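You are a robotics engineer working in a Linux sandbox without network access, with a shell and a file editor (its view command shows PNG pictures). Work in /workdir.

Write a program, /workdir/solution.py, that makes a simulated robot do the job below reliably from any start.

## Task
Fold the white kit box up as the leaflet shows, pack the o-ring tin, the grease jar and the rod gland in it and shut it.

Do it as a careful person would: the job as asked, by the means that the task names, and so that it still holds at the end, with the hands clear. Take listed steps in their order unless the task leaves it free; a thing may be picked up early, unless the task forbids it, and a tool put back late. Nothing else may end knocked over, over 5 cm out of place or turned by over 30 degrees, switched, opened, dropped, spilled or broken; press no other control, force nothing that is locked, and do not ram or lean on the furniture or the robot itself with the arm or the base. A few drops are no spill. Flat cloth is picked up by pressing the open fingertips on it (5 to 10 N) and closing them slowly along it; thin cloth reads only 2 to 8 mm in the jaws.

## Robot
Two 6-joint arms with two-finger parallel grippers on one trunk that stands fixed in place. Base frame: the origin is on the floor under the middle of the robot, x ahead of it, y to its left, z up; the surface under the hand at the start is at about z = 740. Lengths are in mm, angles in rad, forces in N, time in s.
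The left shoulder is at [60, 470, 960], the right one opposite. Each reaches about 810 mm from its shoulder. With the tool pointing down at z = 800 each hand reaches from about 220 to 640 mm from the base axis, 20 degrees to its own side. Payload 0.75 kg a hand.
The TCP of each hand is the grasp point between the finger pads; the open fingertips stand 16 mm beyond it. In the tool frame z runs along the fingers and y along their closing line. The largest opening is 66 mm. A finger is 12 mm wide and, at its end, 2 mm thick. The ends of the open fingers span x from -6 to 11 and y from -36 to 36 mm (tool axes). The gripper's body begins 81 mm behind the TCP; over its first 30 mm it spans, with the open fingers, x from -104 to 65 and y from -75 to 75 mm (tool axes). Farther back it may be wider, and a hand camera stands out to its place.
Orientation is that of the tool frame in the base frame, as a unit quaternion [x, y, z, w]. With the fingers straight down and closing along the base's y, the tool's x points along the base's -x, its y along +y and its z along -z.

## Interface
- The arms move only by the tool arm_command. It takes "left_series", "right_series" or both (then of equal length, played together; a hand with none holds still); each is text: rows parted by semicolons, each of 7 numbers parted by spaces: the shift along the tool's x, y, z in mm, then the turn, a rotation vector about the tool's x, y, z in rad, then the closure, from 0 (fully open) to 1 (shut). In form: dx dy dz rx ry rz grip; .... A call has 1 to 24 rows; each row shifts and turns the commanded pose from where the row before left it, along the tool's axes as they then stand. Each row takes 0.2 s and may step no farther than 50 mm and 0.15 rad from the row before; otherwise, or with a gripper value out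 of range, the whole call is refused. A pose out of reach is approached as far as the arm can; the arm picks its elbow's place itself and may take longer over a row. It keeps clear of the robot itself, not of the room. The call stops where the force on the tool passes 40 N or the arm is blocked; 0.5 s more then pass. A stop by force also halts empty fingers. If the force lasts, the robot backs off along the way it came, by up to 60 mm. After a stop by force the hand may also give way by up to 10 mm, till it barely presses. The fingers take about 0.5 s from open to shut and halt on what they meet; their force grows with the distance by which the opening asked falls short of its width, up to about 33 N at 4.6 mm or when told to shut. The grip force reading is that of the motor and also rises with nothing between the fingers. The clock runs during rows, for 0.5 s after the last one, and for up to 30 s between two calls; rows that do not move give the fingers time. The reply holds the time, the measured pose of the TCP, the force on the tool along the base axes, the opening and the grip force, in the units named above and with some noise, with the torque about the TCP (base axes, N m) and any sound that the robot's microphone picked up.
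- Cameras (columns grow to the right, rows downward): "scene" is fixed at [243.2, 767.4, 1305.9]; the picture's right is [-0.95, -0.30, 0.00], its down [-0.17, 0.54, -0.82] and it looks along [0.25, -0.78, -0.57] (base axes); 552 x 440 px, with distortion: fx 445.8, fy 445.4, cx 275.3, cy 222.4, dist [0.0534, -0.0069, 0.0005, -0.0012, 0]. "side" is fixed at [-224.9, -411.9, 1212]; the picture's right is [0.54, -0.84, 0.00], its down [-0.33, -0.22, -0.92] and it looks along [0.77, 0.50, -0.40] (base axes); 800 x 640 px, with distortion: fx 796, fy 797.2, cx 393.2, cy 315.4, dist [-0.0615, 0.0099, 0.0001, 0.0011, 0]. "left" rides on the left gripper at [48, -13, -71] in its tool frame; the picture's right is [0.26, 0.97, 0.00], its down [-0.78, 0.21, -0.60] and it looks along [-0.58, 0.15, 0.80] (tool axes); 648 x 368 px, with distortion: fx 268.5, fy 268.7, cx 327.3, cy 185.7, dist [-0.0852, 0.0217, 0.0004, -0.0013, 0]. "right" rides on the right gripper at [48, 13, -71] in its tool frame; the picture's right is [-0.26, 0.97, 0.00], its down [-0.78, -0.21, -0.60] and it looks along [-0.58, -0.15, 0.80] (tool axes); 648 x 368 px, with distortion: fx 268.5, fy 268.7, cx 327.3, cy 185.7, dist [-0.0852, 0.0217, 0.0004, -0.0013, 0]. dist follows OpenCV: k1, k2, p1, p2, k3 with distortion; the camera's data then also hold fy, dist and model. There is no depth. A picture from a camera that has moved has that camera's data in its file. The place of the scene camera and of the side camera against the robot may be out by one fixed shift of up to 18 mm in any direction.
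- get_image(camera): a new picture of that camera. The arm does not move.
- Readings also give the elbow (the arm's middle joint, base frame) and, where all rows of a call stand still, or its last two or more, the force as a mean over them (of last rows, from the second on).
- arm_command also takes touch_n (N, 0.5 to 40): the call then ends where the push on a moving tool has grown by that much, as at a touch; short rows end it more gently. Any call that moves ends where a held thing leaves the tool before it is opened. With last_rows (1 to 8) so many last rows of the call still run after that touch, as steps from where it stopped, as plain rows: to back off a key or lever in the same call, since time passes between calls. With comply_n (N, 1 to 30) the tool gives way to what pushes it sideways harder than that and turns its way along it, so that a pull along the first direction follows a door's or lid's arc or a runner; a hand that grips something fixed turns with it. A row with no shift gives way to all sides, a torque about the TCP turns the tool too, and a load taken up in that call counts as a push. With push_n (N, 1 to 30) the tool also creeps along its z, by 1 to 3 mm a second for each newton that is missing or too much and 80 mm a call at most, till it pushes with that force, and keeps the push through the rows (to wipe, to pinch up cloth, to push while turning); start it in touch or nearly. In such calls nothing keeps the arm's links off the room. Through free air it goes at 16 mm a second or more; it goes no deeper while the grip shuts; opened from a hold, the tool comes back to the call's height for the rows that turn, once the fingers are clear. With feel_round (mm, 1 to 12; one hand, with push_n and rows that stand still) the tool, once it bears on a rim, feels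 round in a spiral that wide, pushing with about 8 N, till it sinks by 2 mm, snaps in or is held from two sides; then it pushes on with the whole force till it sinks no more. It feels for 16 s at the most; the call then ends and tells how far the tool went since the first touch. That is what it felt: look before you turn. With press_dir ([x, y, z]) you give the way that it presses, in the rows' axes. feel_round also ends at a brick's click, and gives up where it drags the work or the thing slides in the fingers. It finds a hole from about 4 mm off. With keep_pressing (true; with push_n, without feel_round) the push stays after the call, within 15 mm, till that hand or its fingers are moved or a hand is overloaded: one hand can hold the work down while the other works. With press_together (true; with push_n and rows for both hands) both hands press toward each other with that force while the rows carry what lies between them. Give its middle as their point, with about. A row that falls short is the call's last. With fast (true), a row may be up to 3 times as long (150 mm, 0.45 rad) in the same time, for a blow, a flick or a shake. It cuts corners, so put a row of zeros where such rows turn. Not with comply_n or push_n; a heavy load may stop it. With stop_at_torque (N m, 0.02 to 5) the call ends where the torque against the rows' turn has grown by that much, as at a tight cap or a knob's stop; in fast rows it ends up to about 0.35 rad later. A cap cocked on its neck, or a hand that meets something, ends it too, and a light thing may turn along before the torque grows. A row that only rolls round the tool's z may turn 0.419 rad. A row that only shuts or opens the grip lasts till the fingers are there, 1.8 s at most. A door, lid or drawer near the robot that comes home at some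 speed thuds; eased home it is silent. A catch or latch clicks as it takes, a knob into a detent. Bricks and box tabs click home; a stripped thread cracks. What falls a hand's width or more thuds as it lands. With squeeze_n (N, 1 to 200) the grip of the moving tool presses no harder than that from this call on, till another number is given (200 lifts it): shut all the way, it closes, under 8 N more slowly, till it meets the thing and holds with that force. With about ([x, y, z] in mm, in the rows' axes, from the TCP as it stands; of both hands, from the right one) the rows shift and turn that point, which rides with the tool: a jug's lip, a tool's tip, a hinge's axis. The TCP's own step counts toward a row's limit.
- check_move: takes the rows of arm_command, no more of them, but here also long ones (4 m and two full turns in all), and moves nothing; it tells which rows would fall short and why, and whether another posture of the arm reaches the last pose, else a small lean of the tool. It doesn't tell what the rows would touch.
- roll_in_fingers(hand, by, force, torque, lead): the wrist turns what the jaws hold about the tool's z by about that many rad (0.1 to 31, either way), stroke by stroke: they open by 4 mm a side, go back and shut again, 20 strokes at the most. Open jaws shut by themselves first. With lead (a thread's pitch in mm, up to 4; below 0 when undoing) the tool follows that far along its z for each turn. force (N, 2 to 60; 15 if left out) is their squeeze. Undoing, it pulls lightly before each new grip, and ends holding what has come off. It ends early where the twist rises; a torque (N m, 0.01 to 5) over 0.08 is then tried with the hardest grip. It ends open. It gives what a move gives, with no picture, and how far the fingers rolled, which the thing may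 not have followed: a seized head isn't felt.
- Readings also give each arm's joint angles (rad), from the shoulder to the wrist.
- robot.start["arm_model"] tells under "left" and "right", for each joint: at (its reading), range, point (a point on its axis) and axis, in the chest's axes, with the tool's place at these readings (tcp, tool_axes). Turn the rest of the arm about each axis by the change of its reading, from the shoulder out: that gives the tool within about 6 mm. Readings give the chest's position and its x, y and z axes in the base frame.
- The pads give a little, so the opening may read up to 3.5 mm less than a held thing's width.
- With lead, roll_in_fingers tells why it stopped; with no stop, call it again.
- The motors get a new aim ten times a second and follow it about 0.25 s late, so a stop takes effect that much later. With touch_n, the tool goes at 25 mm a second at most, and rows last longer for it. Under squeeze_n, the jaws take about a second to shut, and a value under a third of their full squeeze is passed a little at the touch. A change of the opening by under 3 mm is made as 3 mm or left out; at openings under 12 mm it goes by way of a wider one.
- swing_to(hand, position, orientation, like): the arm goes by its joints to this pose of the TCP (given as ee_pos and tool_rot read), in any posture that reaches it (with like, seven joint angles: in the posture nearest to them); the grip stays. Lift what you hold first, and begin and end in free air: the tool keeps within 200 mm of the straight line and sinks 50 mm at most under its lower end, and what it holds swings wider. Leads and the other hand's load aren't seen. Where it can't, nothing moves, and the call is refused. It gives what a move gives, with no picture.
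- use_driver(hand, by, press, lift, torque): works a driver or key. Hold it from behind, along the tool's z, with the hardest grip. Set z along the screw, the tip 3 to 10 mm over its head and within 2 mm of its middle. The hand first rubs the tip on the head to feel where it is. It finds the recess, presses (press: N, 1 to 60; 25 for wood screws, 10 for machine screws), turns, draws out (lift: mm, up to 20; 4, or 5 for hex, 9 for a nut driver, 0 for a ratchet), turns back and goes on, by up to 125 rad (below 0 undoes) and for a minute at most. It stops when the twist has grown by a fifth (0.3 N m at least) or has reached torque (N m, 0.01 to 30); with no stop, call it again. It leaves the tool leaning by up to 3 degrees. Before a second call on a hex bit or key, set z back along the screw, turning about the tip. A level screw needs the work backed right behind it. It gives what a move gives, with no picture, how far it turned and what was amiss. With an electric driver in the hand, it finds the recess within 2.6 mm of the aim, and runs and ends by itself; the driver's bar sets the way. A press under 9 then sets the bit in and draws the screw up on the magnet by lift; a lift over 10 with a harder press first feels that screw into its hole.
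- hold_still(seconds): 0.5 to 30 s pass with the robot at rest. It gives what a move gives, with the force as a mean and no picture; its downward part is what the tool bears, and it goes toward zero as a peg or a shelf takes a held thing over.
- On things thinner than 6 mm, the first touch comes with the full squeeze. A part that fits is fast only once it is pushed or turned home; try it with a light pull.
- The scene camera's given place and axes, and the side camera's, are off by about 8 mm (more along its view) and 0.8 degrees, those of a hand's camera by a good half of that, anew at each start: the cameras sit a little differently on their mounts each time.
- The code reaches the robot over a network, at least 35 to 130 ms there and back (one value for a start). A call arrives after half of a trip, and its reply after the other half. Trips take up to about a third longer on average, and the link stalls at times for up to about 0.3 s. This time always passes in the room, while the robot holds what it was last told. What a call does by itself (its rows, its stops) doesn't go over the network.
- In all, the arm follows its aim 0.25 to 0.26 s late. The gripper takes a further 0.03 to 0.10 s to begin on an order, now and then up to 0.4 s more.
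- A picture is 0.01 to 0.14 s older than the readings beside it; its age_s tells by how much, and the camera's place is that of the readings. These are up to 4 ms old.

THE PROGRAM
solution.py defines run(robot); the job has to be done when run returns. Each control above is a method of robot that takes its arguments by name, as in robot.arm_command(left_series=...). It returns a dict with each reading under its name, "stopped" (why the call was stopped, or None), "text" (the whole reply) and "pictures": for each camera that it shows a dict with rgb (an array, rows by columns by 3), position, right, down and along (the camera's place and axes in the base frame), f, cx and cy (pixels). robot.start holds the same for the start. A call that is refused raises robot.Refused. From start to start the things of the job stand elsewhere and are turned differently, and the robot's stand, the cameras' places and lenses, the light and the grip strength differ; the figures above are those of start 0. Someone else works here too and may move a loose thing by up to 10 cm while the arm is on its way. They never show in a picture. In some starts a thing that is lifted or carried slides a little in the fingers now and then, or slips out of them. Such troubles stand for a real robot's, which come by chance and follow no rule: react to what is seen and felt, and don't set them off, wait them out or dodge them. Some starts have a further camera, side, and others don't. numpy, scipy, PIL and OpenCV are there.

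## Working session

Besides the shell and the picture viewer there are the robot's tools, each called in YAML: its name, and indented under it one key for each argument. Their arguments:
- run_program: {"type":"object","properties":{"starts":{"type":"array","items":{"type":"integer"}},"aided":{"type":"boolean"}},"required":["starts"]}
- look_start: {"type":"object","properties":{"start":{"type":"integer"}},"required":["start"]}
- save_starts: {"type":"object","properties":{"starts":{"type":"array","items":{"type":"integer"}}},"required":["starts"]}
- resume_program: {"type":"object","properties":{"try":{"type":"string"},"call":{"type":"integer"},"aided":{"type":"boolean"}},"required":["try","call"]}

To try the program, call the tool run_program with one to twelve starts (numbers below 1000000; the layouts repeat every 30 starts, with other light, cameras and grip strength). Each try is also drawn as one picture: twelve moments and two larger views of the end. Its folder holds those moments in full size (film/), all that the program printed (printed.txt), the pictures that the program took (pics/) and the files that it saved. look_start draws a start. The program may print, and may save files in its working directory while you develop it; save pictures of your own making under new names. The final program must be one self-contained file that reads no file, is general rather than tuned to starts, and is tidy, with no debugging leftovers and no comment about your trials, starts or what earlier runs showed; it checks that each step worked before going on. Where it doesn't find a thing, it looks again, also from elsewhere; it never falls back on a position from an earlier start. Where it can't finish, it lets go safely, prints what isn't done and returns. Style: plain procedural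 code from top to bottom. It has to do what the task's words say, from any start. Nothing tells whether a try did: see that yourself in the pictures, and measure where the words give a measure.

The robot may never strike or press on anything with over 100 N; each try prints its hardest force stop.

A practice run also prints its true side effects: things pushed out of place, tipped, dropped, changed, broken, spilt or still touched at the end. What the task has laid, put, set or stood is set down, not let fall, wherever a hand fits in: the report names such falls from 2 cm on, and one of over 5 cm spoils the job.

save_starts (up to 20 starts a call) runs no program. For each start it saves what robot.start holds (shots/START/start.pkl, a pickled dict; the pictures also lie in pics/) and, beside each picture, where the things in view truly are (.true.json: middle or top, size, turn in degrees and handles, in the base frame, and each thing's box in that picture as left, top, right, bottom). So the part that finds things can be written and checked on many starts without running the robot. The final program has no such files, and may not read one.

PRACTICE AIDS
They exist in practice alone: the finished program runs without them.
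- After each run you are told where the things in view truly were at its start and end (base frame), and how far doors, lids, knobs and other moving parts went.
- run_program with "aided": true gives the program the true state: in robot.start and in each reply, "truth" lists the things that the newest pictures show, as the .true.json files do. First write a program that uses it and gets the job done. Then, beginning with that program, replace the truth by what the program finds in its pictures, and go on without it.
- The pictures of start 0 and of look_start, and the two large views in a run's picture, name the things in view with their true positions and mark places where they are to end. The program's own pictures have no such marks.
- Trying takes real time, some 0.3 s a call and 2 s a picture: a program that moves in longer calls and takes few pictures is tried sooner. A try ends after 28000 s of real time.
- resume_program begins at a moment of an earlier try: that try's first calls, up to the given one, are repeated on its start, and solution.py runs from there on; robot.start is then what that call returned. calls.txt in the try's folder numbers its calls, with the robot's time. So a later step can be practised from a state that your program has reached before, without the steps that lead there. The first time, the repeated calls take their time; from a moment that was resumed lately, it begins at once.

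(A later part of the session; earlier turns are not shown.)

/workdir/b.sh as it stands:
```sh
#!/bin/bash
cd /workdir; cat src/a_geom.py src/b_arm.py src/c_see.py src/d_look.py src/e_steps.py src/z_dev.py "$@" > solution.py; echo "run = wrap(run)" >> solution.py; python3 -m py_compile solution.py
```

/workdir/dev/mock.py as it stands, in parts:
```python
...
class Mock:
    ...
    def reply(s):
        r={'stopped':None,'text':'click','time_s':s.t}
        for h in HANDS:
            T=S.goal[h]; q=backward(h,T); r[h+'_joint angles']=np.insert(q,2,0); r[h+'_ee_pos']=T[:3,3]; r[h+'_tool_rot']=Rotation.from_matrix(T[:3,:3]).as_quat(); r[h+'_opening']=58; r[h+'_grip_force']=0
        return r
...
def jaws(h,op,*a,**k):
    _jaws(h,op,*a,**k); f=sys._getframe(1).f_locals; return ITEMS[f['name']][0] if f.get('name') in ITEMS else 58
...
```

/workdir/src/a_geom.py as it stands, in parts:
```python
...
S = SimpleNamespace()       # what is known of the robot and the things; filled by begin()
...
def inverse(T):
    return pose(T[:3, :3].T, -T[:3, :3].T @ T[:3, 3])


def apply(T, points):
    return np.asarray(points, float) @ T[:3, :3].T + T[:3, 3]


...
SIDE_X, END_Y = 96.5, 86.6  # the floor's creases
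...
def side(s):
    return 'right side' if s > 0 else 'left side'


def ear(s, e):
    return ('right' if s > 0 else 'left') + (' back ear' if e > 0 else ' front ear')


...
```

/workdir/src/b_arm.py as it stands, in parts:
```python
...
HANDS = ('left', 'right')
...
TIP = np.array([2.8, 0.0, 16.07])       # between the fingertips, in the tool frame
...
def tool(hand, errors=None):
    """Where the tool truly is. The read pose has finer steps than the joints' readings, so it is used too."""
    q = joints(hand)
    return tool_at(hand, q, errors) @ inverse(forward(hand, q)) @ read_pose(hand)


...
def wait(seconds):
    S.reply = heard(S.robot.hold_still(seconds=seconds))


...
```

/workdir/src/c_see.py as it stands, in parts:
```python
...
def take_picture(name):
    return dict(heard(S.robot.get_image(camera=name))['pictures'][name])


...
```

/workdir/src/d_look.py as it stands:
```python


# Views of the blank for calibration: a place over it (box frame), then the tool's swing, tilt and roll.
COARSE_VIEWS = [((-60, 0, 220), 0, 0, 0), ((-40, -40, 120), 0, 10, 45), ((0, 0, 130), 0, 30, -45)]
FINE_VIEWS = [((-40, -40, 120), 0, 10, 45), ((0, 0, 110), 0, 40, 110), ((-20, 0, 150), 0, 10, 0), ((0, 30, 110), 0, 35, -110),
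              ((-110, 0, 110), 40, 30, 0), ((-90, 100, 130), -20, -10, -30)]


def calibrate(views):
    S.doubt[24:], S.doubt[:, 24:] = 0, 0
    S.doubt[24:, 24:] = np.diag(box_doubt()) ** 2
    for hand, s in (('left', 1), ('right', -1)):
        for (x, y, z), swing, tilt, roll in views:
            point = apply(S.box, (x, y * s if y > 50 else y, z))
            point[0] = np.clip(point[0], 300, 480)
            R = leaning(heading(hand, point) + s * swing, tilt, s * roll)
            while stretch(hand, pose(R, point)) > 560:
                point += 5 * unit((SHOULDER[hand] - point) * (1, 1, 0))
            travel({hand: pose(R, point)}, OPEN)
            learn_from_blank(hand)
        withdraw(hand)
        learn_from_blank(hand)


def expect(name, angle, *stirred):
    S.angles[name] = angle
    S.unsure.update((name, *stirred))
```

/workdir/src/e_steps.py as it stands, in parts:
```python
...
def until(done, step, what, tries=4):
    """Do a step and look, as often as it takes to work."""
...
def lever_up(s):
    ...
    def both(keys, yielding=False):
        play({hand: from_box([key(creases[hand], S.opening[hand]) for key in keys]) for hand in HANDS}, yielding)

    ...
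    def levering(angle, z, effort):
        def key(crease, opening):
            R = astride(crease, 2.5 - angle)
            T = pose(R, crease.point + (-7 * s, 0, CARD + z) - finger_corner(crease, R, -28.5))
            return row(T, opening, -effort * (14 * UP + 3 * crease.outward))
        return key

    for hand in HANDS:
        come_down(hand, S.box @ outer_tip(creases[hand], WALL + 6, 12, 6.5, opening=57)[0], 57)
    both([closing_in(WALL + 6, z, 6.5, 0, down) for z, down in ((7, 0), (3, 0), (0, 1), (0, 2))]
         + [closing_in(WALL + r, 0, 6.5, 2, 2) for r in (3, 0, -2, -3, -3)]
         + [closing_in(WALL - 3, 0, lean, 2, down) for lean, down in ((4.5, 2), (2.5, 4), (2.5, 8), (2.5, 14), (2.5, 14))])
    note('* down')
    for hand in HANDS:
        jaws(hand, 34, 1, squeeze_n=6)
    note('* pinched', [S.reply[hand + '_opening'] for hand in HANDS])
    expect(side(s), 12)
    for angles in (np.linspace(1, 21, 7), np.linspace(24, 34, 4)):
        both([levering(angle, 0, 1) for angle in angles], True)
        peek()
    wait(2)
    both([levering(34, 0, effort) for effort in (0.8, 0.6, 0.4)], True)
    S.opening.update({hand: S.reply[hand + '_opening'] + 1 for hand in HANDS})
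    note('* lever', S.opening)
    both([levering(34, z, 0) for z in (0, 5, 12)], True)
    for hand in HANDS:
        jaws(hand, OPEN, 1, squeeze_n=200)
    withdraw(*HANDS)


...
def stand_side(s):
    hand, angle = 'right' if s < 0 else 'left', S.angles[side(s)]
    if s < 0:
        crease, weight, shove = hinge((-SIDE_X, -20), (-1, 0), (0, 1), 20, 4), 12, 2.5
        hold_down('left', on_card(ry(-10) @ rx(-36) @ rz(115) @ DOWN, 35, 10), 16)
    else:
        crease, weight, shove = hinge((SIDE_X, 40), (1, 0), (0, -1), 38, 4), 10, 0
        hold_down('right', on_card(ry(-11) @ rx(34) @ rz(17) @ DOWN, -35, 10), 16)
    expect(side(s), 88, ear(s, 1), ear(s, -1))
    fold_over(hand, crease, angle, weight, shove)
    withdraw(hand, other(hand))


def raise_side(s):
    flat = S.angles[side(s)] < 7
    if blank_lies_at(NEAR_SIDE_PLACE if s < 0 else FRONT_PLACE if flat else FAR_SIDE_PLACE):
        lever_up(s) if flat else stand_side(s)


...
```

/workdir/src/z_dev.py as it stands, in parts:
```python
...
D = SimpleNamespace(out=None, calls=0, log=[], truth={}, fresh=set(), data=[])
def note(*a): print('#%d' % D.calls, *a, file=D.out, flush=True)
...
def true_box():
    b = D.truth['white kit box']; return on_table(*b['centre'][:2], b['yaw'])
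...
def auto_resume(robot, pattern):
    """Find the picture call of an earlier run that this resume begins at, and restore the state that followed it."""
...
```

run_program:
  starts: [2,5,8,13]
  aided: true

```text
start 2: the program ran to its end; ended at 1195 s after 696 calls; force stops 1, the hardest at 40 N; side effects: none; picture: runs/076_start2/film.png
truly, at the start (base frame, mm): white kit box middle [327.0, 68.0, 741.0], turned -17.0 degrees; o-ring tin middle [379.0, -245.0, 751.0], turned -63.0 degrees; white kit box inside top [328.0, 69.0, 743.0], turned -17.0 degrees; grease jar middle [431.0, -143.0, 752.0], turned -85.0 degrees; rod gland middle [525.0, -182.0, 751.0], turned -127.0 degrees; white kit box right side middle [445.0, 32.0, 741.0], turned to 0.0 degrees (shut 90.0, open 0.0); white kit box back wall middle [361.0, 176.0, 741.0], turned to -0.0 degrees (shut 90.0, open 0.0); white kit box front wall middle [294.0, -41.0, 741.0], turned to -0.0 degrees (shut 90.0, open 0.0); white kit box left side middle [210.0, 104.0, 741.0], turned to 0.0 degrees (shut 90.0, open 0.0); white kit box wall top middle [286.0, -69.0, 741.0], turned to -0.0 degrees (shut 90.0, open 0.0); white kit box right back ear middle [478.0, 139.0, 741.0], turned to 0.0 degrees (shut 90.0, open 0.0); white kit box right front ear middle [412.0, -76.0, 741.0], turned to -0.0 degrees (shut 90.0, open 0.0); white kit box inner wall middle [277.0, -97.0, 741.0], turned to -0.0 degrees (shut 90.0, open 0.0); white kit box left back ear middle [243.0, 211.0, 741.0], turned to 0.0 degrees (shut 90.0, open 0.0); white kit box left front ear middle [177.0, -4.0, 741.0], turned to -0.0 degrees (shut 90.0, open 0.0); white kit box lid middle [392.0, 279.0,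 741.0], turned to 0.0 degrees (shut 90.0, open 0.0)
truly, at the end (base frame, mm): white kit box middle [345.0, 222.0, 741.0], turned -4.0 degrees; o-ring tin middle [379.0, -245.0, 751.0], turned -63.0 degrees; white kit box inside top [345.0, 224.0, 743.0], turned -4.0 degrees; grease jar middle [454.0, -277.0, 752.0], turned -100.0 degrees; rod gland middle [530.0, -263.0, 751.0], turned -134.0 degrees; white kit box left back ear middle [283.0, 310.0, 768.0], turned to 88.7 degrees (shut 90.0, open 0.0); white kit box right back ear middle [417.0, 302.0, 768.0], turned to 88.6 degrees (shut 90.0, open 0.0); white kit box left side middle [248.0, 228.0, 768.0], turned to 89.3 degrees (shut 90.0, open 0.0); white kit box back wall middle [352.0, 335.0, 742.0], turned to 0.1 degrees (shut 90.0, open 0.0); white kit box inner wall middle [339.0, 128.0, 801.0], turned to 51.9 degrees (shut 90.0, open 0.0); white kit box right side middle [441.0, 216.0, 768.0], turned to 90.3 degrees (shut 90.0, open 0.0); white kit box lid middle [359.0, 443.0, 742.0], turned to -0.1 degrees (shut 90.0, open 0.0); white kit box left front ear middle [272.0, 144.0, 768.0], turned to 90.3 degrees (shut 90.0, open 0.0); white kit box wall top middle [337.0, 104.0, 787.0], turned to 50.4 degrees (shut 90.0, open 0.0); white kit box right front ear middle [407.0, 135.0, 768.0], turned to 89.7 degrees (shut 90.0, open 0.0); white kit box left lid wing middle [247.0, 453.0, 742.0], turned to 0.4 degrees (shut 90.0, open 0.0)
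truly, parts that move: white kit box right side turns from 90 (shut) to 0 (open) degrees: 0 at the start, 0 to 157.9 on the way, 90.3 at the end; white kit box back wall turns from 90 (shut) to 0 (open) degrees: -0 at the start, -2.9 to 2 on the way, 0.1 at the end; white kit box front wall turns from 90 (shut) to 0 (open) degrees: -0 at the start, -7.4 to 90.6 on the way, 52.1 at the end; white kit box left side turns from 90 (shut) to 0 (open) degrees: 0 at the start, 0 to 158.2 on the way, 89.3 at the end; white kit box wall top turns from 90 (shut) to 0 (open) degrees: -0 at the start, -0.4 to 98.1 on the way, 50.4 at the end; white kit box right back ear turns from 90 (shut) to 0 (open) degrees: 0 at the start, -63.5 to 155.9 on the way, 88.6 at the end; white kit box right front ear turns from 90 (shut) to 0 (open) degrees: -0 at the start, -68 to 154.8 on the way, 89.7 at the end; white kit box inner wall turns from 90 (shut) to 0 (open) degrees: -0 at the start, -0 to 96.1 on the way, 51.9 at the end
turning in the right back ear: the jaws missed the ear; trying again
rolling the front wall: stopped in row 6 (right hand): the held thing left the tool; the commanded pose is now the measured one; trying again
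rolling the front wall: stopped in row 1 (right hand): the held thing left the tool; the commanded pose is now the measured one; trying again
rolling the front wall: stopped in row 3 (right hand): the force on the tool passed its limit at 40 N (the readings are from after the stop); the commanded pose is now the measured one; trying again
rolling the front wall: a pose is out of reach; trying again
rolling the front wall: a pose is out of reach; trying again
rolling the front wall: a pose is out of reach; trying again
drawing back: stopped in row 1 (right hand): the held thing left the tool; the commanded pose is now the measured one
rolling the front wall: a pose is out of reach; trying again
rolling the front wall: a pose is out of reach; trying again
Not done: rolling the front wall, and the steps after it.

start 5: the program ran to its end; ended at 1186 s after 693 calls; force stops 0; side effects: none; picture: runs/076_start5/film.png
truly, at the start (base frame, mm): white kit box middle [413.0, 46.0, 741.0], turned -23.0 degrees; o-ring tin middle [331.0, -240.0, 751.0], turned 60.0 degrees; white kit box inside top [413.0, 48.0, 743.0], turned -23.0 degrees; grease jar middle [575.0, -118.0, 752.0], turned -82.0 degrees; rod gland middle [534.0, -320.0, 751.0], turned -17.0 degrees; white kit box left side middle [300.0, 95.0, 741.0], turned to 0.0 degrees (shut 90.0, open 0.0); white kit box front wall middle [368.0, -58.0, 741.0], turned to -0.0 degrees (shut 90.0, open 0.0); white kit box left front ear middle [255.0, -8.0, 741.0], turned to -0.0 degrees (shut 90.0, open 0.0); white kit box back wall middle [458.0, 150.0, 741.0], turned to -0.0 degrees (shut 90.0, open 0.0); white kit box left back ear middle [344.0, 198.0, 741.0], turned to 0.0 degrees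 (shut 90.0, open 0.0); white kit box wall top middle [356.0, -85.0, 741.0], turned to -0.0 degrees (shut 90.0, open 0.0); white kit box inner wall middle [344.0, -112.0, 741.0], turned to -0.0 degrees (shut 90.0, open 0.0); white kit box right side middle [526.0, -3.0, 741.0], turned to 0.0 degrees (shut 90.0, open 0.0); white kit box right front ear middle [481.0, -106.0, 741.0], turned to -0.0 degrees (shut 90.0, open 0.0); white kit box right back ear middle [570.0, 101.0, 741.0], turned to 0.0 degrees (shut 90.0, open 0.0); white kit box lid middle [500.0, 249.0, 741.0], turned to 0.0 degrees (shut 90.0, open 0.0)
truly, at the end (base frame, mm): white kit box middle [361.0, -12.0, 741.0], turned -15.0 degrees; o-ring tin middle [311.0, -9.0, 754.0], turned 35.0 degrees; white kit box inside top [362.0, -11.0, 743.0], turned -15.0 degrees; grease jar middle [370.0, -2.0, 755.0], turned -111.0 degrees; rod gland middle [411.0, -36.0, 754.0], turned -49.0 degrees; white kit box wall top middle [340.0, -93.0, 795.0], turned to 86.8 degrees (shut 90.0, open 0.0); white kit box front wall middle [339.0, -96.0, 768.0], turned to 89.5 degrees (shut 90.0, open 0.0); white kit box lid flap middle [342.0, -85.0, 773.0], turned to 87.6 degrees (shut 90.0, open 0.0); white kit box inner wall middle [341.0, -89.0, 769.0], turned to 92.4 degrees (shut 90.0, open 0.0); white kit box left front ear middle [275.0, -76.0, 768.0], turned to 89.6 degrees (shut 90.0, open 0.0); white kit box right front ear middle [404.0, -110.0, 768.0], turned to 89.6 degrees (shut 90.0, open 0.0); white kit box lid middle [363.0, -5.0, 795.0], turned to 92.1 degrees (shut 90.0, open 0.0); white kit box left lid wing middle [273.0, 15.0, 774.0], turned to 89.6 degrees (shut 90.0, open 0.0); white kit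 box left side middle [268.0, 13.0, 768.0], turned to 89.6 degrees (shut 90.0, open 0.0); white kit box right lid wing middle [452.0, -33.0, 774.0], turned to 88.3 degrees (shut 90.0, open 0.0); white kit box right side middle [454.0, -37.0, 768.0], turned to 90.2 degrees (shut 90.0, open 0.0)
truly, parts that move: white kit box left side turns from 90 (shut) to 0 (open) degrees: 0 at the start, 0 to 159.5 on the way, 89.6 at the end; white kit box front wall turns from 90 (shut) to 0 (open) degrees: -0 at the start, -8.3 to 90.5 on the way, 89.5 at the end; white kit box left front ear turns from 90 (shut) to 0 (open) degrees: -0 at the start, -73.4 to 157 on the way, 89.6 at the end; white kit box back wall turns from 90 (shut) to 0 (open) degrees: -0 at the start, -2.6 to 90.5 on the way, 87.6 at the end; white kit box left back ear turns from 90 (shut) to 0 (open) degrees: 0 at the start, -73.3 to 156.8 on the way, 89.5 at the end; white kit box wall top turns from 90 (shut) to 0 (open) degrees: -0 at the start, -0.4 to 98.5 on the way, 86.8 at the end; white kit box inner wall turns from 90 (shut) to 0 (open) degrees: -0 at the start, -0 to 107.2 on the way, 92.4 at the end; white kit box right side turns from 90 (shut) to 0 (open) degrees: 0 at the start, 0 to 158.3 on the way, 90.2 at the end
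turning in the right back ear: the jaws missed the ear; trying again
turning in the right front ear: a pose is out of reach; trying again
turning in the right front ear: a pose is out of reach; trying again
turning in the right front ear: a pose is out of reach; trying again
The box is folded, packed and shut.

start 8: the program ran to its end; ended at 1215 s after 655 calls; force stops 0; side effects: none; picture: runs/076_start8/film.png
truly, at the start (base frame, mm): white kit box middle [415.0, 178.0, 741.0], turned -48.0 degrees; o-ring tin middle [472.0, -109.0, 751.0], turned 42.0 degrees; white kit box inside top [416.0, 179.0, 743.0], turned -48.0 degrees; grease jar middle [559.0, -280.0, 752.0], turned 83.0 degrees; rod gland middle [349.0, -245.0, 751.0], turned 161.0 degrees; white kit box front wall middle [331.0, 102.0, 741.0], turned to -0.0 degrees (shut 90.0, open 0.0); white kit box wall top middle [309.0, 82.0, 741.0], turned to -0.0 degrees (shut 90.0, open 0.0); white kit box inner wall middle [287.0, 62.0, 741.0], turned to -0.0 degrees (shut 90.0, open 0.0); white kit box right front ear middle [414.0, 11.0, 741.0], turned to -0.0 degrees (shut 90.0, open 0.0); white kit box left front ear middle [249.0, 194.0, 741.0], turned to -0.0 degrees (shut 90.0, open 0.0); white kit box right side middle [498.0, 87.0, 741.0], turned to 0.0 degrees (shut 90.0, open 0.0); white kit box left side middle [332.0, 269.0, 741.0], turned to 0.0 degrees (shut 90.0, open 0.0); white kit box back wall middle [499.0, 254.0, 741.0], turned to -0.0 degrees (shut 90.0, open 0.0); white kit box right back ear middle [581.0, 162.0, 741.0], turned to 0.0 degrees (shut 90.0, open 0.0); white kit box left back ear middle [416.0, 345.0, 741.0], turned to 0.0 degrees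 (shut 90.0, open 0.0); white kit box lid middle [579.0, 327.0, 741.0], turned to 0.0 degrees (shut 90.0, open 0.0)
truly, at the end (base frame, mm): white kit box middle [364.0, -12.0, 741.0], turned -14.0 degrees; o-ring tin middle [317.0, -10.0, 754.0], turned -13.0 degrees; white kit box inside top [365.0, -10.0, 743.0], turned -14.0 degrees; grease jar middle [373.0, -3.0, 755.0], turned 49.0 degrees; rod gland middle [415.0, -34.0, 754.0], turned 110.0 degrees; white kit box wall top middle [344.0, -93.0, 795.0], turned to 86.5 degrees (shut 90.0, open 0.0); white kit box front wall middle [343.0, -96.0, 768.0], turned to 89.5 degrees (shut 90.0, open 0.0); white kit box left front ear middle [279.0, -76.0, 768.0], turned to 89.6 degrees (shut 90.0, open 0.0); white kit box lid flap middle [346.0, -85.0, 772.0], turned to 87.1 degrees (shut 90.0, open 0.0); white kit box inner wall middle [345.0, -89.0, 769.0], turned to 92.7 degrees (shut 90.0, open 0.0); white kit box right front ear middle [409.0, -109.0, 768.0], turned to 89.6 degrees (shut 90.0, open 0.0); white kit box lid middle [366.0, -5.0, 794.0], turned to 92.6 degrees (shut 90.0, open 0.0); white kit box left lid wing middle [276.0, 15.0, 774.0], turned to 89.1 degrees (shut 90.0, open 0.0); white kit box left side middle [271.0, 12.0, 768.0], turned to 89.9 degrees (shut 90.0, open 0.0); white kit box right lid wing middle [455.0, -31.0, 774.0], turned to 88.1 degrees (shut 90.0, open 0.0); white kit box right side middle [458.0, -36.0, 768.0], turned to 89.8 degrees (shut 90.0, open 0.0)
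truly, parts that move: white kit box front wall turns from 90 (shut) to 0 (open) degrees: -0 at the start, -0.5 to 90.5 on the way, 89.5 at the end; white kit box wall top turns from 90 (shut) to 0 (open) degrees: -0 at the start, -0.3 to 98 on the way, 86.5 at the end; white kit box inner wall turns from 90 (shut) to 0 (open) degrees: -0 at the start, -0 to 108.8 on the way, 92.7 at the end; white kit box right front ear turns from 90 (shut) to 0 (open) degrees: -0 at the start, -68.4 to 156.3 on the way, 89.6 at the end; white kit box left front ear turns from 90 (shut) to 0 (open) degrees: -0 at the start, -59.7 to 156.8 on the way, 89.6 at the end; white kit box right side turns from 90 (shut) to 0 (open) degrees: 0 at the start, 0 to 158.2 on the way, 89.8 at the end; white kit box left side turns from 90 (shut) to 0 (open) degrees: 0 at the start, 0 to 155.7 on the way, 89.9 at the end; white kit box back wall turns from 90 (shut) to 0 (open) degrees: -0 at the start, -4.4 to 90.5 on the way, 87.6 at the end
The box is folded, packed and shut.

start 13: the program ran to its end; ended at 1161 s after 658 calls; force stops 0; side effects: none; picture: runs/076_start13/film.png
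truly, at the start (base frame, mm): white kit box middle [418.0, 53.0, 741.0], turned -11.0 degrees; o-ring tin middle [311.0, -264.0, 751.0], turned -135.0 degrees; white kit box inside top [419.0, 54.0, 743.0], turned -11.0 degrees; grease jar middle [469.0, -228.0, 752.0], turned 2.0 degrees; rod gland middle [547.0, -319.0, 751.0], turned 169.0 degrees; white kit box front wall middle [397.0, -58.0, 741.0], turned to -0.0 degrees (shut 90.0, open 0.0); white kit box left front ear middle [276.0, -34.0, 741.0], turned to -0.0 degrees (shut 90.0, open 0.0); white kit box left side middle [298.0, 76.0, 741.0], turned to 0.0 degrees (shut 90.0, open 0.0); white kit box wall top middle [391.0, -88.0, 741.0], turned to -0.0 degrees (shut 90.0, open 0.0); white kit box inner wall middle [385.0, -117.0, 741.0], turned to -0.0 degrees (shut 90.0, open 0.0); white kit box left back ear middle [319.0, 187.0, 741.0], turned to 0.0 degrees (shut 90.0, open 0.0); white kit box back wall middle [440.0, 164.0, 741.0], turned to -0.0 degrees (shut 90.0, open 0.0); white kit box right front ear middle [518.0, -81.0, 741.0], turned to -0.0 degrees (shut 90.0, open 0.0); white kit box right side middle [539.0, 29.0, 741.0], turned to 0.0 degrees (shut 90.0, open 0.0); white kit box right back ear middle [561.0, 140.0, 741.0], turned to 0.0 degrees (shut 90.0, open 0.0); white kit box lid middle [461.0, 270.0, 741.0], turned to 0.0 degrees (shut 90.0, open 0.0)
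truly, at the end (base frame, mm): white kit box middle [369.0, 188.0, 741.0], turned -1.0 degrees; o-ring tin middle [311.0, -264.0, 751.0], turned -135.0 degrees; white kit box inside top [370.0, 189.0, 743.0], turned -1.0 degrees; grease jar middle [471.0, -265.0, 752.0], turned -1.0 degrees; rod gland middle [547.0, -319.0, 751.0], turned 169.0 degrees; white kit box left back ear middle [303.0, 274.0, 769.0], turned to 87.9 degrees (shut 90.0, open 0.0); white kit box right back ear middle [438.0, 270.0, 768.0], turned to 88.4 degrees (shut 90.0, open 0.0); white kit box back wall middle [372.0, 301.0, 742.0], turned to 0.0 degrees (shut 90.0, open 0.0); white kit box left side middle [272.0, 190.0, 768.0], turned to 88.2 degrees (shut 90.0, open 0.0); white kit box lid middle [375.0, 409.0, 742.0], turned to -0.0 degrees (shut 90.0, open 0.0); white kit box left lid wing middle [262.0, 415.0, 742.0], turned to 0.9 degrees (shut 90.0, open 0.0); white kit box inner wall middle [367.0, 95.0, 799.0], turned to 49.2 degrees (shut 90.0, open 0.0); white kit box right side middle [466.0, 186.0, 768.0], turned to 90.4 degrees (shut 90.0, open 0.0); white kit box left front ear middle [300.0, 105.0, 769.0], turned to 87.4 degrees (shut 90.0, open 0.0); white kit box right lid wing middle [487.0, 410.0, 742.0], turned to 0.3 degrees (shut 90.0, open 0.0); white kit box wall top middle [367.0, 70.0, 787.0], turned to 57.1 degrees (shut 90.0, open 0.0)
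truly, parts that move: white kit box front wall turns from 90 (shut) to 0 (open) degrees: -0 at the start, -7.9 to 90.7 on the way, 52 at the end; white kit box left front ear turns from 90 (shut) to 0 (open) degrees: -0 at the start, -53.5 to 155.9 on the way, 87.4 at the end; white kit box left side turns from 90 (shut) to 0 (open) degrees: 0 at the start, 0 to 153.8 on the way, 88.2 at the end; white kit box wall top turns from 90 (shut) to 0 (open) degrees: -0 at the start, -0.3 to 98.5 on the way, 57.1 at the end; white kit box inner wall turns from 90 (shut) to 0 (open) degrees: -0 at the start, -0 to 86.8 on the way, 49.2 at the end; white kit box left back ear turns from 90 (shut) to 0 (open) degrees: 0 at the start, -53.5 to 154.7 on the way, 87.9 at the end; white kit box back wall turns from 90 (shut) to 0 (open) degrees: -0 at the start, -3.4 to 2.1 on the way, 0 at the end; white kit box right front ear turns from 90 (shut) to 0 (open) degrees: -0 at the start, -71.2 to 155.9 on the way, 88.7 at the end
turning in the right back ear: the jaws missed the ear; trying again
rolling the front wall: a pose is out of reach; trying again
rolling the front wall: a pose is out of reach; trying again
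rolling the front wall: a pose is out of reach; trying again
rolling the front wall: a pose is out of reach; trying again
rolling the front wall: a pose is out of reach; trying again
rolling the front wall: a pose is out of reach; trying again
Not done: rolling the front wall, and the steps after it.
```

```bash
cd /workdir && for s in 2 13; do sed -n '/saved ears/,$p' runs/076_start$s/log.txt | grep -E '\*|>>|roll_inner_wall [rl]|catch_tabs' | head -34 | sed 's/ o(.*//; s/ [rl]s=\(89\|90\)//g; s/ [rl][fb]e=\(89\|90\)//g; s/fold_front_wall\///' | cut -c1-170; echo; done
```

```text
#405 * saved ears
#419 * truth look [366.0, 25.0, 741.0] 0.0 0 fw=14 rs=79 ls=88 lfe=85
#435 * truth look [364.0, 28.0, 741.0] 0.0 0 fw=45 rs=79 ls=88
#453 * truth look [363.0, 30.0, 741.0] 0.0 0 fw=41 wt=46 rs=79 ls=88
#460     roll_inner_wall r t=772 at [  0.8 -86.1  65.1] err [ 1.4 -1.7  2. ] F [-7.5, -13.2, 8.7] op 65.7 d 431
#460     roll_inner_wall l t=772 at [ 1.9 47.5 17.1] err [-0.9 -0.5 -0.6] F [9.6, -9.9, 10.6] op 0.0 d 423
#461     roll_inner_wall r t=775 at [  0.6 -72.9  47.6] err [1.2 0.  0.8] F [-6.6, -11.8, 8.0] op 48.3 d 466
#461     roll_inner_wall l t=775 at [ 1.7 47.7 17.1] err [-1.1 -0.2 -0.6] F [7.8, -9.0, 10.4] op 0.0 d 423
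#462     roll_inner_wall r t=778 at [ -0.  -68.9  31.5] err [0.6 4.2 3.2] F [0.9, 3.7, 8.7] op 34.0 d 500
#464 >> ['stopped in row 6 (right hand): the held thing left the tool; the commanded pose is now the measured one']
#464 * print rolling the front wall: stopped in row 6 (right hand): the held thing left the tool; the commanded pose is now the measured one; trying again
#476 * truth look [350.0, 34.0, 741.0] 0.0 0 fw=52 wt=57 iw=27 rs=91
#483     roll_inner_wall r t=812 at [ -1.3 -83.8  66.1] err [-0.7  0.6  3. ] F [-6.5, -10.1, 4.7] op 65.9 d 426
#483     roll_inner_wall l t=812 at [ 2.  46.9 16.9] err [-0.8 -1.1 -0.7] F [5.9, -7.5, 9.5] op 0.0 d 411
#484     roll_inner_wall r t=814 at [ -0.1 -75.4  49.3] err [ 0.5 -2.4  2.5] F [-9.4, -16.9, 8.0] op 52.2 d 462
#484     roll_inner_wall l t=814 at [ 2.1 47.4 17. ] err [-0.7 -0.6 -0.7] F [6.7, -7.2, 10.6] op 0.0 d 411
#485     roll_inner_wall r t=817 at [  0.3 -68.   40.8] err [ 0.9  5.1 12.5] F [-9.8, -16.5, 11.1] op 50.9 d 497
#487 * saved low
#504 * seat False 19.0 8.9 20.880978579419065
#505     roll_inner_wall/catch_tabs r t=858 at [  1.3 -81.5  43.1] err [0.6 1.9 5.9] F [0.3, -1.6, -8.0] op 15.8 d 499
#507     roll_inner_wall/catch_tabs/move r t=860 at [  0.6 -80.4  50. ] err [-0.1  3.1  5.8] F [5.6, 8.8, -8.8] op 16.7 d 499
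#509     roll_inner_wall/catch_tabs/move r t=863 at [ -0.7 -82.4 124.6] err [-1.4  1.1  5.4] F [-0.5, -0.4, -8.3] op 65.9 d 508
#510     catch_tabs/withdraw/move r t=864 at [ -0.5 -82.6 138.7] err [-1.2  0.9  4.5] F [0.1, 0.3, -8.1] op 65.9 d 511
#511     catch_tabs/withdraw/travel r t=868 at [ -70.3 -261.5  268.3] err [-2.2 -0.7  3.3] F [8.7, 11.4, 1.0] op 65.9 d 394
#514 * truth look [355.0, 83.0, 741.0] -2.0 0 fw=48 wt=45 iw=20 rs=91
#521     roll_inner_wall r t=885 at [  0.2 -82.1  65.6] err [0.8 2.2 2.5] F [-7.6, -15.0, 3.3] op 65.9 d 468
#521     roll_inner_wall l t=885 at [ 2.3 47.3 16.3] err [-0.5 -0.8 -1.4] F [1.6, -2.9, 10.0] op 0.0 d 387
#522     roll_inner_wall r t=888 at [  0.1 -76.1  48.2] err [ 0.7 -3.2  1.3] F [-8.8, -19.3, 8.3] op 51.1 d 506
#522     roll_inner_wall l t=888 at [ 2.2 47.7 16.3] err [-0.6 -0.4 -1.4] F [6.8, -6.3, 9.5] op 0.0 d 387
#523     roll_inner_wall r t=890 at [  0.5 -67.5  42.9] err [ 1.1  5.6 14.6] F [-11.6, -19.9, 13.2] op 50.2 d 542
#525 * saved low2
#542 * seat False 16.5 9.1 23.515369830595045
#543     roll_inner_wall/catch_tabs r t=932 at [  3.2 -80.6  45.5] err [1.8 3.  5.7] F [7.0, 13.1, -6.9] op 13.5 d 545
#545     roll_inner_wall/catch_tabs/move r t=935 at [  3.7 -80.   50.8] err [2.3 3.6 4. ] F [4.1, 8.9, -8.9] op 17.5 d 546

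#339 * saved ears
#353 * truth look [364.0, 24.0, 741.0] 2.0 0 fw=14 rs=80 ls=88 lfe=84
#370 * truth look [362.0, 27.0, 742.0] 2.0 0 fw=45 rs=80 ls=86
#388 * truth look [360.0, 29.0, 741.0] 2.0 0 fw=42 wt=48 rs=80 ls=86
#395     roll_inner_wall r t=677 at [ -0.8 -84.1  63.4] err [-0.2  0.3  0.3] F [-8.2, -13.4, 6.6] op 65.8 d 430
#395     roll_inner_wall l t=677 at [ 3.  48.4 17.7] err [0.3 0.3 0.1] F [7.5, -5.7, 10.7] op 0.0 d 418
#396     roll_inner_wall r t=679 at [  0.2 -74.3  47.4] err [ 0.8 -1.4  0.6] F [-8.4, -13.6, 8.5] op 49.4 d 465
#396     roll_inner_wall l t=679 at [ 3.  48.5 17.8] err [0.2 0.5 0.2] F [6.1, -6.7, 11.0] op 0.0 d 418
#397     roll_inner_wall r t=682 at [ -0.6 -70.4  31.7] err [0.  2.7 3.4] F [-10.3, -15.2, 6.4] op 32.6 d 497
#399 * saved low
#416 * seat False 19.5 8.4 11.644540008123126
#417     roll_inner_wall/catch_tabs r t=722 at [  1.4 -82.5  29. ] err [0.3 0.7 1.1] F [-9.5, -16.4, 3.5] op 19.5 d 500
#419     roll_inner_wall/catch_tabs/move r t=724 at [  0.3 -83.   35. ] err [-0.9  0.3  0.1] F [3.4, 6.1, -9.1] op 19.2 d 500
#421     roll_inner_wall/catch_tabs/move r t=727 at [  0.6 -82.6 110. ] err [-0.6  0.7  0. ] F [-1.2, -0.7, -8.7] op 65.8 d 507
#422     catch_tabs/withdraw/move r t=728 at [  1.3 -82.5 124.6] err [ 0.1  0.8 -0.3] F [-0.4, -1.0, -8.2] op 65.8 d 510
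#423     catch_tabs/withdraw/travel r t=732 at [ -86.3 -251.   265.1] err [-0.  -1.5  0.1] F [9.0, 10.7, 1.1] op 65.8 d 394
#426 * truth look [359.0, 43.0, 742.0] 3.0 0 fw=52 wt=57 iw=49 rs=91 ls=88
#433     roll_inner_wall r t=750 at [ -0.9 -86.5  61.4] err [-0.3 -2.2 -1.7] F [-8.5, -12.7, 5.2] op 65.9 d 442
#433     roll_inner_wall l t=750 at [ 2.7 46.9 17.7] err [ 0.  -1.1  0.1] F [6.3, -5.8, 11.6] op 0.0 d 406
#434     roll_inner_wall r t=752 at [ -1.2 -77.6  44.4] err [-0.5 -4.7 -2.5] F [-10.1, -17.0, 7.3] op 51.4 d 476
#434     roll_inner_wall l t=752 at [ 2.9 47.  17.7] err [ 0.2 -1.  -0. ] F [10.3, -10.3, 10.4] op 0.0 d 406
#435     roll_inner_wall r t=754 at [ -0.2 -71.7  35.8] err [0.4 1.4 7.5] F [-12.2, -17.8, 13.2] op 47.0 d 509
#437 * saved low2
#454 * seat False 26.2 9.2 12.60103502350799
#455     roll_inner_wall/catch_tabs r t=794 at [  1.3 -82.2  30.6] err [1.  1.  1.7] F [-10.0, -16.8, 3.5] op 25.4 d 511
#457     roll_inner_wall/catch_tabs/move r t=797 at [  1.5 -80.7  39.8] err [1.2 2.6 3.9] F [6.6, 10.9, -6.6] op 18.7 d 511
#459     roll_inner_wall/catch_tabs/move r t=800 at [  0.2 -82.3 111.5] err [-0.1  1.   0.6] F [-1.0, -0.8, -7.4] op 65.9 d 518
#460     catch_tabs/withdraw/move r t=801 at [  0.2 -83.  126.6] err [-0.1  0.3  0.7] F [-0.6, -0.5, -9.7] op 65.9 d 521
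#461     catch_tabs/withdraw/travel r t=805 at [ -89.6 -261.4  267.4] err [0.7 0.3 2.4] F [9.2, 12.1, 2.1] op 65.9 d 394
#464 * truth look [365.0, 81.0, 741.0] 2.0 0 fw=52 wt=46 iw=39 rs=91 ls=88
#471     roll_inner_wall r t=822 at [ -1.7 -86.7  60.1] err [-1.1 -2.3 -3.1] F [-8.2, -13.4, 4.2] op 65.9 d 475
#471     roll_inner_wall l t=822 at [ 2.  47.7 17.4] err [-0.8 -0.4 -0.3] F [8.3, -6.6, 12.1] op 0.0 d 388
#472     roll_inner_wall r t=825 at [ -1.3 -78.5  42.2] err [-0.7 -5.6 -4.6] F [-10.0, -19.0, 6.8] op 51.0 d 511
#472     roll_inner_wall l t=825 at [ 2.  47.9 17.4] err [-0.7 -0.1 -0.3] F [7.0, -6.4, 11.8] op 0.0 d 388
```

```bash
cd /workdir && for s in 2 5 8 13; do echo == $s; sed -n '/saved fine/,/saved front/p' runs/076_start$s/log.txt | grep -E '\* (truth|print|seat|drawn|pressed|lever)|>>' | head -${N:-34} | sed 's/ o(.*//; s/\* truth //; s/, 74[12].0//; s/\.0//g' | cut -c1-110; done
```

```text
== 2
#141 peek [439, 43] -1 0 ls=20
#143 peek [437, 43] 0 0 ls=4
#145 * lever {'left': 33.9, 'right': 33.9}
#154 look [435, 42] -1 0 ls=4
#165 peek [439, 42] -1 0 ls=24
#167 peek [439, 42] -1 0 ls=38
#169 * lever {'left': 49.6, 'right': 51}
#178 look [442, 41] -2 0 ls=17
#197 look [440, 46] -2 0 ls=89 lbe=-32 lfe=-32
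#212 look [374, 24] -1 0 ls=88 lbe=-32 lfe=-32
#223 peek [362, 24] -1 0 rs=21 ls=88 lbe=-32
#225 peek [365, 25] -2 0 rs=6 ls=88 lbe=-32
#227 * lever {'left': 35.8, 'right': 34.1}
#236 look [368, 26] -2 0 rs=6 ls=88 lbe=-32 lfe=-32
#247 peek [356, 26] -1 0 rs=27 ls=88 lfe=-32
#249 peek [356, 26] -2 0 rs=40 ls=88 lfe=-32
#251 * lever {'left': 50.2, 'right': 48.1}
#260 look [356, 27] -2 0 rs=19 ls=88 lbe=-32 lfe=-32
#275 look [345, 27] -1 0 rs=19 ls=88 lbe=-32 lfe=-32
#292 look [341, 22] 0 0 rs=90 rfe=-34 ls=88 lbe=-32 lfe=-32
#301 * print turning in the right back ear: the jaws missed the ear; trying again
#311 look [341, 21] 0 1 fw=-2 rs=78 rfe=-34 ls=88 lbe=-32 lfe=-32
#330 look [339, 18] -1 0 rs=80 rfe=-34 ls=88 lbe=-32 lfe=-32
#350 look [339, 20] 0 0 rs=79 rfe=90 ls=88 lbe=-32 lfe=-32
#365 look [370, 25] -1 0 rs=79 rfe=90 ls=88 lbe=-32 lfe=-32
#385 look [369, 22] -1 0 rs=79 rfe=90 ls=87 lbe=90 lfe=-32
#405 look [367, 25] -1 0 rs=79 rfe=90 ls=87 lbe=90 lfe=89
#419 look [366, 25] 0 0 fw=14 rs=79 rfe=89 ls=88 lbe=90 lfe=85
#435 look [364, 28] 0 0 fw=45 rs=79 rfe=90 ls=88 lbe=90 lfe=90
#453 look [363, 30] 0 0 fw=41 wt=46 rs=79 rfe=90 ls=88 lbe=90 lfe=90
#464 >> ['stopped in row 6 (right hand): the held thing left the tool; the commanded pose is now the measured 
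#464 * print rolling the front wall: stopped in row 6 (right hand): the held thing left the tool; the commande
#476 look [350, 34] 0 0 fw=52 wt=57 iw=27 rs=91 rfe=89 ls=90 lbe=90 lfe=89
#504 * seat False 19 8.9 20.880978579419065
== 5
#142 peek [439, 41] -2 0 ls=20
#144 peek [439, 41] -2 0 ls=33
#146 * lever {'left': 50.6, 'right': 51.2}
#155 look [441, 41] -3 0 ls=14
#174 look [439, 46] -2 0 ls=91 lbe=-38 lfe=-38
#189 look [374, 26] -1 0 ls=90 lbe=-38 lfe=-38
#200 peek [360, 27] -1 0 rs=20 ls=90 lbe=-38
#202 peek [364, 28] -2 0 rs=5 ls=90 lbe=-38
#204 * lever {'left': 34.8, 'right': 36}
#213 look [365, 28] -2 0 rs=5 ls=90 lbe=-38 lfe=-38
#224 peek [352, 28] -2 0 rs=26 ls=90 lbe=-38
#226 peek [352, 28] -2 0 rs=38 ls=90 lbe=-38
#228 * lever {'left': 47.5, 'right': 46.9}
#237 look [351, 28] -3 0 rs=18 ls=90 lbe=-38 lfe=-38
#254 look [347, 24] -1 0 rs=91 rfe=-36 ls=90 lbe=-38 lfe=-38
#263 * print turning in the right back ear: the jaws missed the ear; trying again
#273 look [347, 24] -1 0 fw=-2 rs=79 rfe=-36 ls=90 lbe=-38 lfe=-38
#292 look [345, 22] -1 0 rs=80 rfe=-35 ls=90 lbe=-38 lfe=-38
#301 * print turning in the right front ear: a pose is out of reach; trying again
#312 look [346, 23] -1 0 rs=80 rfe=-35 ls=90 lbe=-38 lfe=-38
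#321 * print turning in the right front ear: a pose is out of reach; trying again
#332 look [346, 22] -1 0 rs=80 rfe=-34 ls=90 lbe=-38 lfe=-38
#341 * print turning in the right front ear: a pose is out of reach; trying again
#352 look [345, 21] -1 0 rs=81 rfe=-34 ls=90 lbe=-38 lfe=-38
#372 look [344, 23] -1 0 rs=80 rfe=90 ls=90 lbe=-38 lfe=-38
#387 look [369, 27] -1 0 rs=80 rfe=90 ls=90 lbe=-38 lfe=-38
#407 look [367, 25] -1 0 rs=80 rfe=90 ls=90 lbe=90 lfe=-38
#427 look [366, 26] -1 0 rs=80 rfe=90 ls=90 lbe=90 lfe=90
#441 look [362, 27] 0 0 fw=16 rs=80 rfe=89 ls=90 lbe=90 lfe=85
#457 look [359, 31] 0 0 fw=45 rs=80 rfe=90 ls=89 lbe=90 lfe=90
#475 look [356, 35] 0 0 fw=41 wt=48 rs=80 rfe=90 ls=89 lbe=90 lfe=90
#495 * seat True 9 7.4 10.379211480873497
#496 * drawn 3 0
#497 >> ['heard: click, click']
== 8
#123 peek [437, 45] -3 0 
#125 peek [437, 45] -3 0 
#127 * lever {'left': 36.6, 'right': 36.3}
#136 look [436, 45] -3 0 
#147 peek [441, 44] -3 0 
#149 peek [439, 45] -3 0 
#151 * lever {'left': 36.6, 'right': 34.8}
#160 look [437, 44] -3 0 ls=2
#171 peek [442, 44] -3 0 ls=22
#173 peek [442, 44] -3 0 ls=34
#175 * lever {'left': 51, 'right': 51.4}
#184 look [443, 44] -3 0 ls=15
#203 look [442, 47] -3 0 ls=89 lbe=-31 lfe=-32
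#218 look [375, 25] -2 0 ls=88 lbe=-31 lfe=-31
#229 peek [362, 27] -3 0 rs=3 ls=88 lbe=-31
#231 peek [363, 28] -4 0 rs=3 ls=88 lbe=-31
#233 * lever {'left': 34.8, 'right': 35.6}
#242 look [364, 28] -4 0 rs=3 ls=88 lbe=-31 lfe=-31
#257 look [370, 27] 0 0 rs=3 ls=88 lbe=-31 lfe=-31
#268 peek [356, 27] 0 0 rs=23 ls=88 lfe=-31
#270 peek [355, 27] 0 0 rs=34 ls=88 lfe=-31
#272 * lever {'left': 49.2, 'right': 50.7}
#281 look [354, 27] -1 0 rs=15 ls=88 lbe=-31 lfe=-31
#298 look [350, 23] 1 0 rs=89 rfe=-33 ls=88 lbe=-31 lfe=-31
#317 look [348, 21] 0 0 rs=89 rfe=-33 ls=88 lbe=-31 lfe=-31
#337 look [346, 23] 0 0 rs=89 rfe=90 ls=88 lbe=-31 lfe=-31
#352 look [370, 27] 1 0 rs=89 rfe=90 ls=88 lbe=-31 lfe=-31
#372 look [369, 26] 1 0 rs=89 rfe=90 ls=88 lbe=90 lfe=-31
#392 look [367, 27] 1 0 rs=89 rfe=90 ls=87 lbe=90 lfe=89
#406 look [364, 28] 2 0 fw=16 rs=89 rfe=90 ls=88 lbe=90 lfe=86
#422 look [361, 32] 2 0 fw=46 rs=89 rfe=90 ls=88 lbe=90 lfe=90
#440 look [358, 35] 2 0 fw=40 wt=49 rs=89 rfe=90 ls=88 lbe=90 lfe=90
#457 * seat True 9 7.7 12.440407968634723
#458 * drawn 3 0
== 13
#108 peek [434, 45] -3 0 ls=21
#110 peek [434, 45] -3 0 ls=35
#112 * lever {'left': 37.2, 'right': 36.2}
#121 look [433, 43] -4 0 ls=15
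#136 look [436, 42] 0 0 ls=15
#155 look [435, 47] 0 0 ls=88 lbe=-27 lfe=-27
#170 look [374, 22] -1 0 ls=87 lbe=-27 lfe=-27
#181 peek [363, 21] -1 0 rs=21 ls=87 lbe=-27
#183 peek [363, 22] -1 0 rs=34 ls=87 lbe=-27
#185 * lever {'left': 36.7, 'right': 35.7}
#194 look [362, 24] -2 0 rs=14 ls=87 lbe=-27 lfe=-27
#209 look [346, 26] -1 0 rs=14 ls=87 lbe=-27 lfe=-27
#226 look [342, 21] 0 0 rs=91 rfe=-37 ls=87 lbe=-27 lfe=-27
#235 * print turning in the right back ear: the jaws missed the ear; trying again
#245 look [341, 20] 0 0 fw=-2 rs=80 rfe=-37 ls=87 lbe=-27 lfe=-27
#264 look [340, 17] 0 0 rs=81 rfe=-37 ls=87 lbe=-26 lfe=-27
#284 look [340, 19] 0 0 rs=80 rfe=90 ls=87 lbe=-26 lfe=-26
#299 look [370, 23] 0 0 rs=80 rfe=90 ls=87 lbe=-26 lfe=-26
#319 look [369, 21] 0 0 rs=80 rfe=90 ls=87 lbe=90 lfe=-26
#339 look [368, 22] 0 0 rs=80 rfe=90 ls=87 lbe=90 lfe=89
#353 look [364, 24] 2 0 fw=14 rs=80 rfe=90 ls=88 lbe=90 lfe=84
#370 look [362, 27] 2 0 fw=45 rs=80 rfe=90 ls=86 lbe=90 lfe=90
#388 look [360, 29] 2 0 fw=42 wt=48 rs=80 rfe=90 ls=86 lbe=90 lfe=90
#416 * seat False 19.5 8.4 11.644540008123126
#426 look [359, 43] 3 0 fw=52 wt=57 iw=49 rs=91 rfe=89 ls=88 lbe=89 lfe=89
#454 * seat False 26.2 9.2 12.60103502350799
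#464 look [365, 81] 2 0 fw=52 wt=46 iw=39 rs=91 rbe=89 ls=88 lbe=89 lfe=90
#492 * seat False 26.9 9.5 11.803494129721251
#502 look [371, 119] 1 0 fw=52 wt=46 iw=39 rs=91 rbe=89 ls=88 lbe=88 lfe=89
#530 * seat False 28.6 9.2 9.566109313141244
#540 look [377, 156] 0 0 wt=46 iw=39 rs=90 rbe=88 ls=88 lbe=88
#548 * print rolling the front wall: a pose is out of reach; trying again
#559 look [375, 161] 0 0 wt=57 iw=49 rs=90 rbe=88 ls=88 lbe=88
#567 * print rolling the front wall: a pose is out of reach; trying again
```

```bash
cd /workdir && python3 - <<'E'
s=open('src/e_steps.py').read()
old=s[s.index("    note('* down')"):s.index("    both([levering(34, 0, effort)")]
new='''    expect(side(s), 12)
    for squeeze, angles in ((5, np.linspace(1, 12, 5)), (13, np.linspace(15, 34, 6))):
        for hand in HANDS:
            jaws(hand, 40, 1, squeeze_n=squeeze)
        note('* lever', squeeze, [S.reply[hand + '_opening'] for hand in HANDS], [S.reply[hand + '_grip_force'] for hand in HANDS])
        both([levering(angle, 0, 1) for angle in angles], True)
        fingers(s)
    wait(2)
'''
s=s.replace(old,new)
s=s.replace("    expect(side(s), 88, ear(s, 1), ear(s, -1))\n","    expect(side(s), 88)\n    expect(ear(s, 1), -32)\n    expect(ear(s, -1), -32)\n")
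open('src/e_steps.py','w').write(s)
s=open('src/z_dev.py').read()
s=s.replace("SQ = 11\n",'''def fingers(s):
    take_picture('left'); B = true_box(); out = ''
    for h in HANDS:
        T = inverse(B) @ tool(h); w = S.reply[h + '_opening']
        P = np.array([min([apply(T, TIP + (x, u * w / 2, 0)) for x in (-4.9, 4.9)], key=lambda p: p[2]) for u in (1, -1)]); P = P[np.argsort(P[:, 0] * s)]
        out += ' [%.1f %.1f|%.1f %.1f] w%.1f g%.0f F%.0f' % (P[0, 0] * s - SIDE_X, P[0, 2], P[1, 0] * s - SIDE_X, P[1, 2], w, S.reply[h + '_grip_force'], np.linalg.norm(S.reply[h + '_wrist_force']))
    note('* lever', out, D.truth[side(s)]['now'])
''')
open('src/z_dev.py','w').write(s)
E
cat > src/x.py <<'E'

def run(robot):
    auto_resume(robot, '076_start*')
    for s in (-1, 1):
        until(lambda: S.angles[side(s)] > (82 if s < 0 else 7), lambda: raise_side(s), 'folding up the ' + side(s), 12)
E
./b.sh src/y_truth.py src/x.py; grep -h "saved fine" runs/076_start*/log.txt
```

```text
#97 * saved fine
#130 * saved fine
#131 * saved fine
#112 * saved fine
```

resume_program:
  try: "076_start8"
  call: 112
  aided: true

```text
start 8: the program ran to its end; ended at 875 s after 398 calls; force stops 0; side effects: none; picture: runs/077_start8/film.png
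truly, at the start (base frame, mm): white kit box middle [415.0, 178.0, 741.0], turned -48.0 degrees; o-ring tin middle [472.0, -109.0, 751.0], turned 42.0 degrees; white kit box inside top [416.0, 179.0, 743.0], turned -48.0 degrees; grease jar middle [559.0, -280.0, 752.0], turned 83.0 degrees; rod gland middle [349.0, -245.0, 751.0], turned 161.0 degrees; white kit box front wall middle [331.0, 102.0, 741.0], turned to -0.0 degrees (shut 90.0, open 0.0); white kit box wall top middle [309.0, 82.0, 741.0], turned to -0.0 degrees (shut 90.0, open 0.0); white kit box inner wall middle [287.0, 62.0, 741.0], turned to -0.0 degrees (shut 90.0, open 0.0); white kit box right front ear middle [414.0, 11.0, 741.0], turned to -0.0 degrees (shut 90.0, open 0.0); white kit box left front ear middle [249.0, 194.0, 741.0], turned to -0.0 degrees (shut 90.0, open 0.0); white kit box right side middle [498.0, 87.0, 741.0], turned to 0.0 degrees (shut 90.0, open 0.0); white kit box left side middle [332.0, 269.0, 741.0], turned to 0.0 degrees (shut 90.0, open 0.0); white kit box back wall middle [499.0, 254.0, 741.0], turned to -0.0 degrees (shut 90.0, open 0.0); white kit box right back ear middle [581.0, 162.0, 741.0], turned to 0.0 degrees (shut 90.0, open 0.0); white kit box left back ear middle [416.0, 345.0, 741.0], turned to 0.0 degrees (shut 90.0, open 0.0); white kit box lid middle [579.0, 327.0, 741.0], turned to 0.0 degrees (shut 90.0, open 0.0)
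truly, at the end (base frame, mm): white kit box middle [346.0, 20.0, 742.0], turned -3.0 degrees; o-ring tin middle [455.0, -263.0, 751.0], turned 28.0 degrees; white kit box inside top [346.0, 22.0, 743.0], turned -3.0 degrees; grease jar middle [559.0, -280.0, 752.0], turned 83.0 degrees; rod gland middle [349.0, -245.0, 751.0], turned 161.0 degrees; white kit box inner wall middle [337.0, -152.0, 742.0], turned to 0.0 degrees (shut 90.0, open 0.0); white kit box left front ear middle [227.0, -82.0, 768.0], turned to -33.8 degrees (shut 90.0, open 0.0); white kit box wall top middle [339.0, -123.0, 742.0], turned to 0.8 degrees (shut 90.0, open 0.0); white kit box front wall middle [340.0, -93.0, 742.0], turned to 0.1 degrees (shut 90.0, open 0.0); white kit box lid flap middle [362.0, 345.0, 742.0], turned to 0.3 degrees (shut 90.0, open 0.0); white kit box lid middle [357.0, 241.0, 741.0], turned to 0.0 degrees (shut 90.0, open 0.0); white kit box left lid wing middle [245.0, 250.0, 742.0], turned to 0.2 degrees (shut 90.0, open 0.0); white kit box left side middle [249.0, 25.0, 768.0], turned to 88.5 degrees (shut 90.0, open 0.0); white kit box right front ear middle [463.0, -98.0, 747.0], turned to 0.2 degrees (shut 90.0, open 0.0); white kit box right lid wing middle [470.0, 239.0, 742.0], turned to 0.3 degrees (shut 90.0, open 0.0); white kit box left back ear middle [238.0, 133.0, 768.0], turned to -33.8 degrees (shut 90.0, open 0.0)
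truly, parts that move: white kit box front wall turns from 90 (shut) to 0 (open) degrees: -0 at the start, -0.1 to 0.1 on the way, 0.1 at the end; white kit box wall top turns from 90 (shut) to 0 (open) degrees: -0 at the start, -0.2 to 1.3 on the way, 0.8 at the end; white kit box inner wall turns from 90 (shut) to 0 (open) degrees: -0 at the start, -0 to 0.2 on the way, 0 at the end; white kit box right front ear turns from 90 (shut) to 0 (open) degrees: -0 at the start, -0 to 0.2 on the way, 0.2 at the end; white kit box left front ear turns from 90 (shut) to 0 (open) degrees: -0 at the start, -69.7 to 0.1 on the way, -33.8 at the end; white kit box right side turns from 90 (shut) to 0 (open) degrees: 0 at the start, 0 to 32.8 on the way, 11.9 at the end; white kit box left side turns from 90 (shut) to 0 (open) degrees: 0 at the start, 0 to 158.5 on the way, 88.5 at the end; white kit box back wall turns from 90 (shut) to 0 (open) degrees: -0 at the start, -0.1 to 0.2 on the way, -0 at the end
folding up the right side: a pose is out of reach; trying again
folding up the right side: a pose is out of reach; trying again
folding up the right side: a pose is out of reach; trying again
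drawing back: a pose is out of reach
drawing back: a pose is out of reach
```

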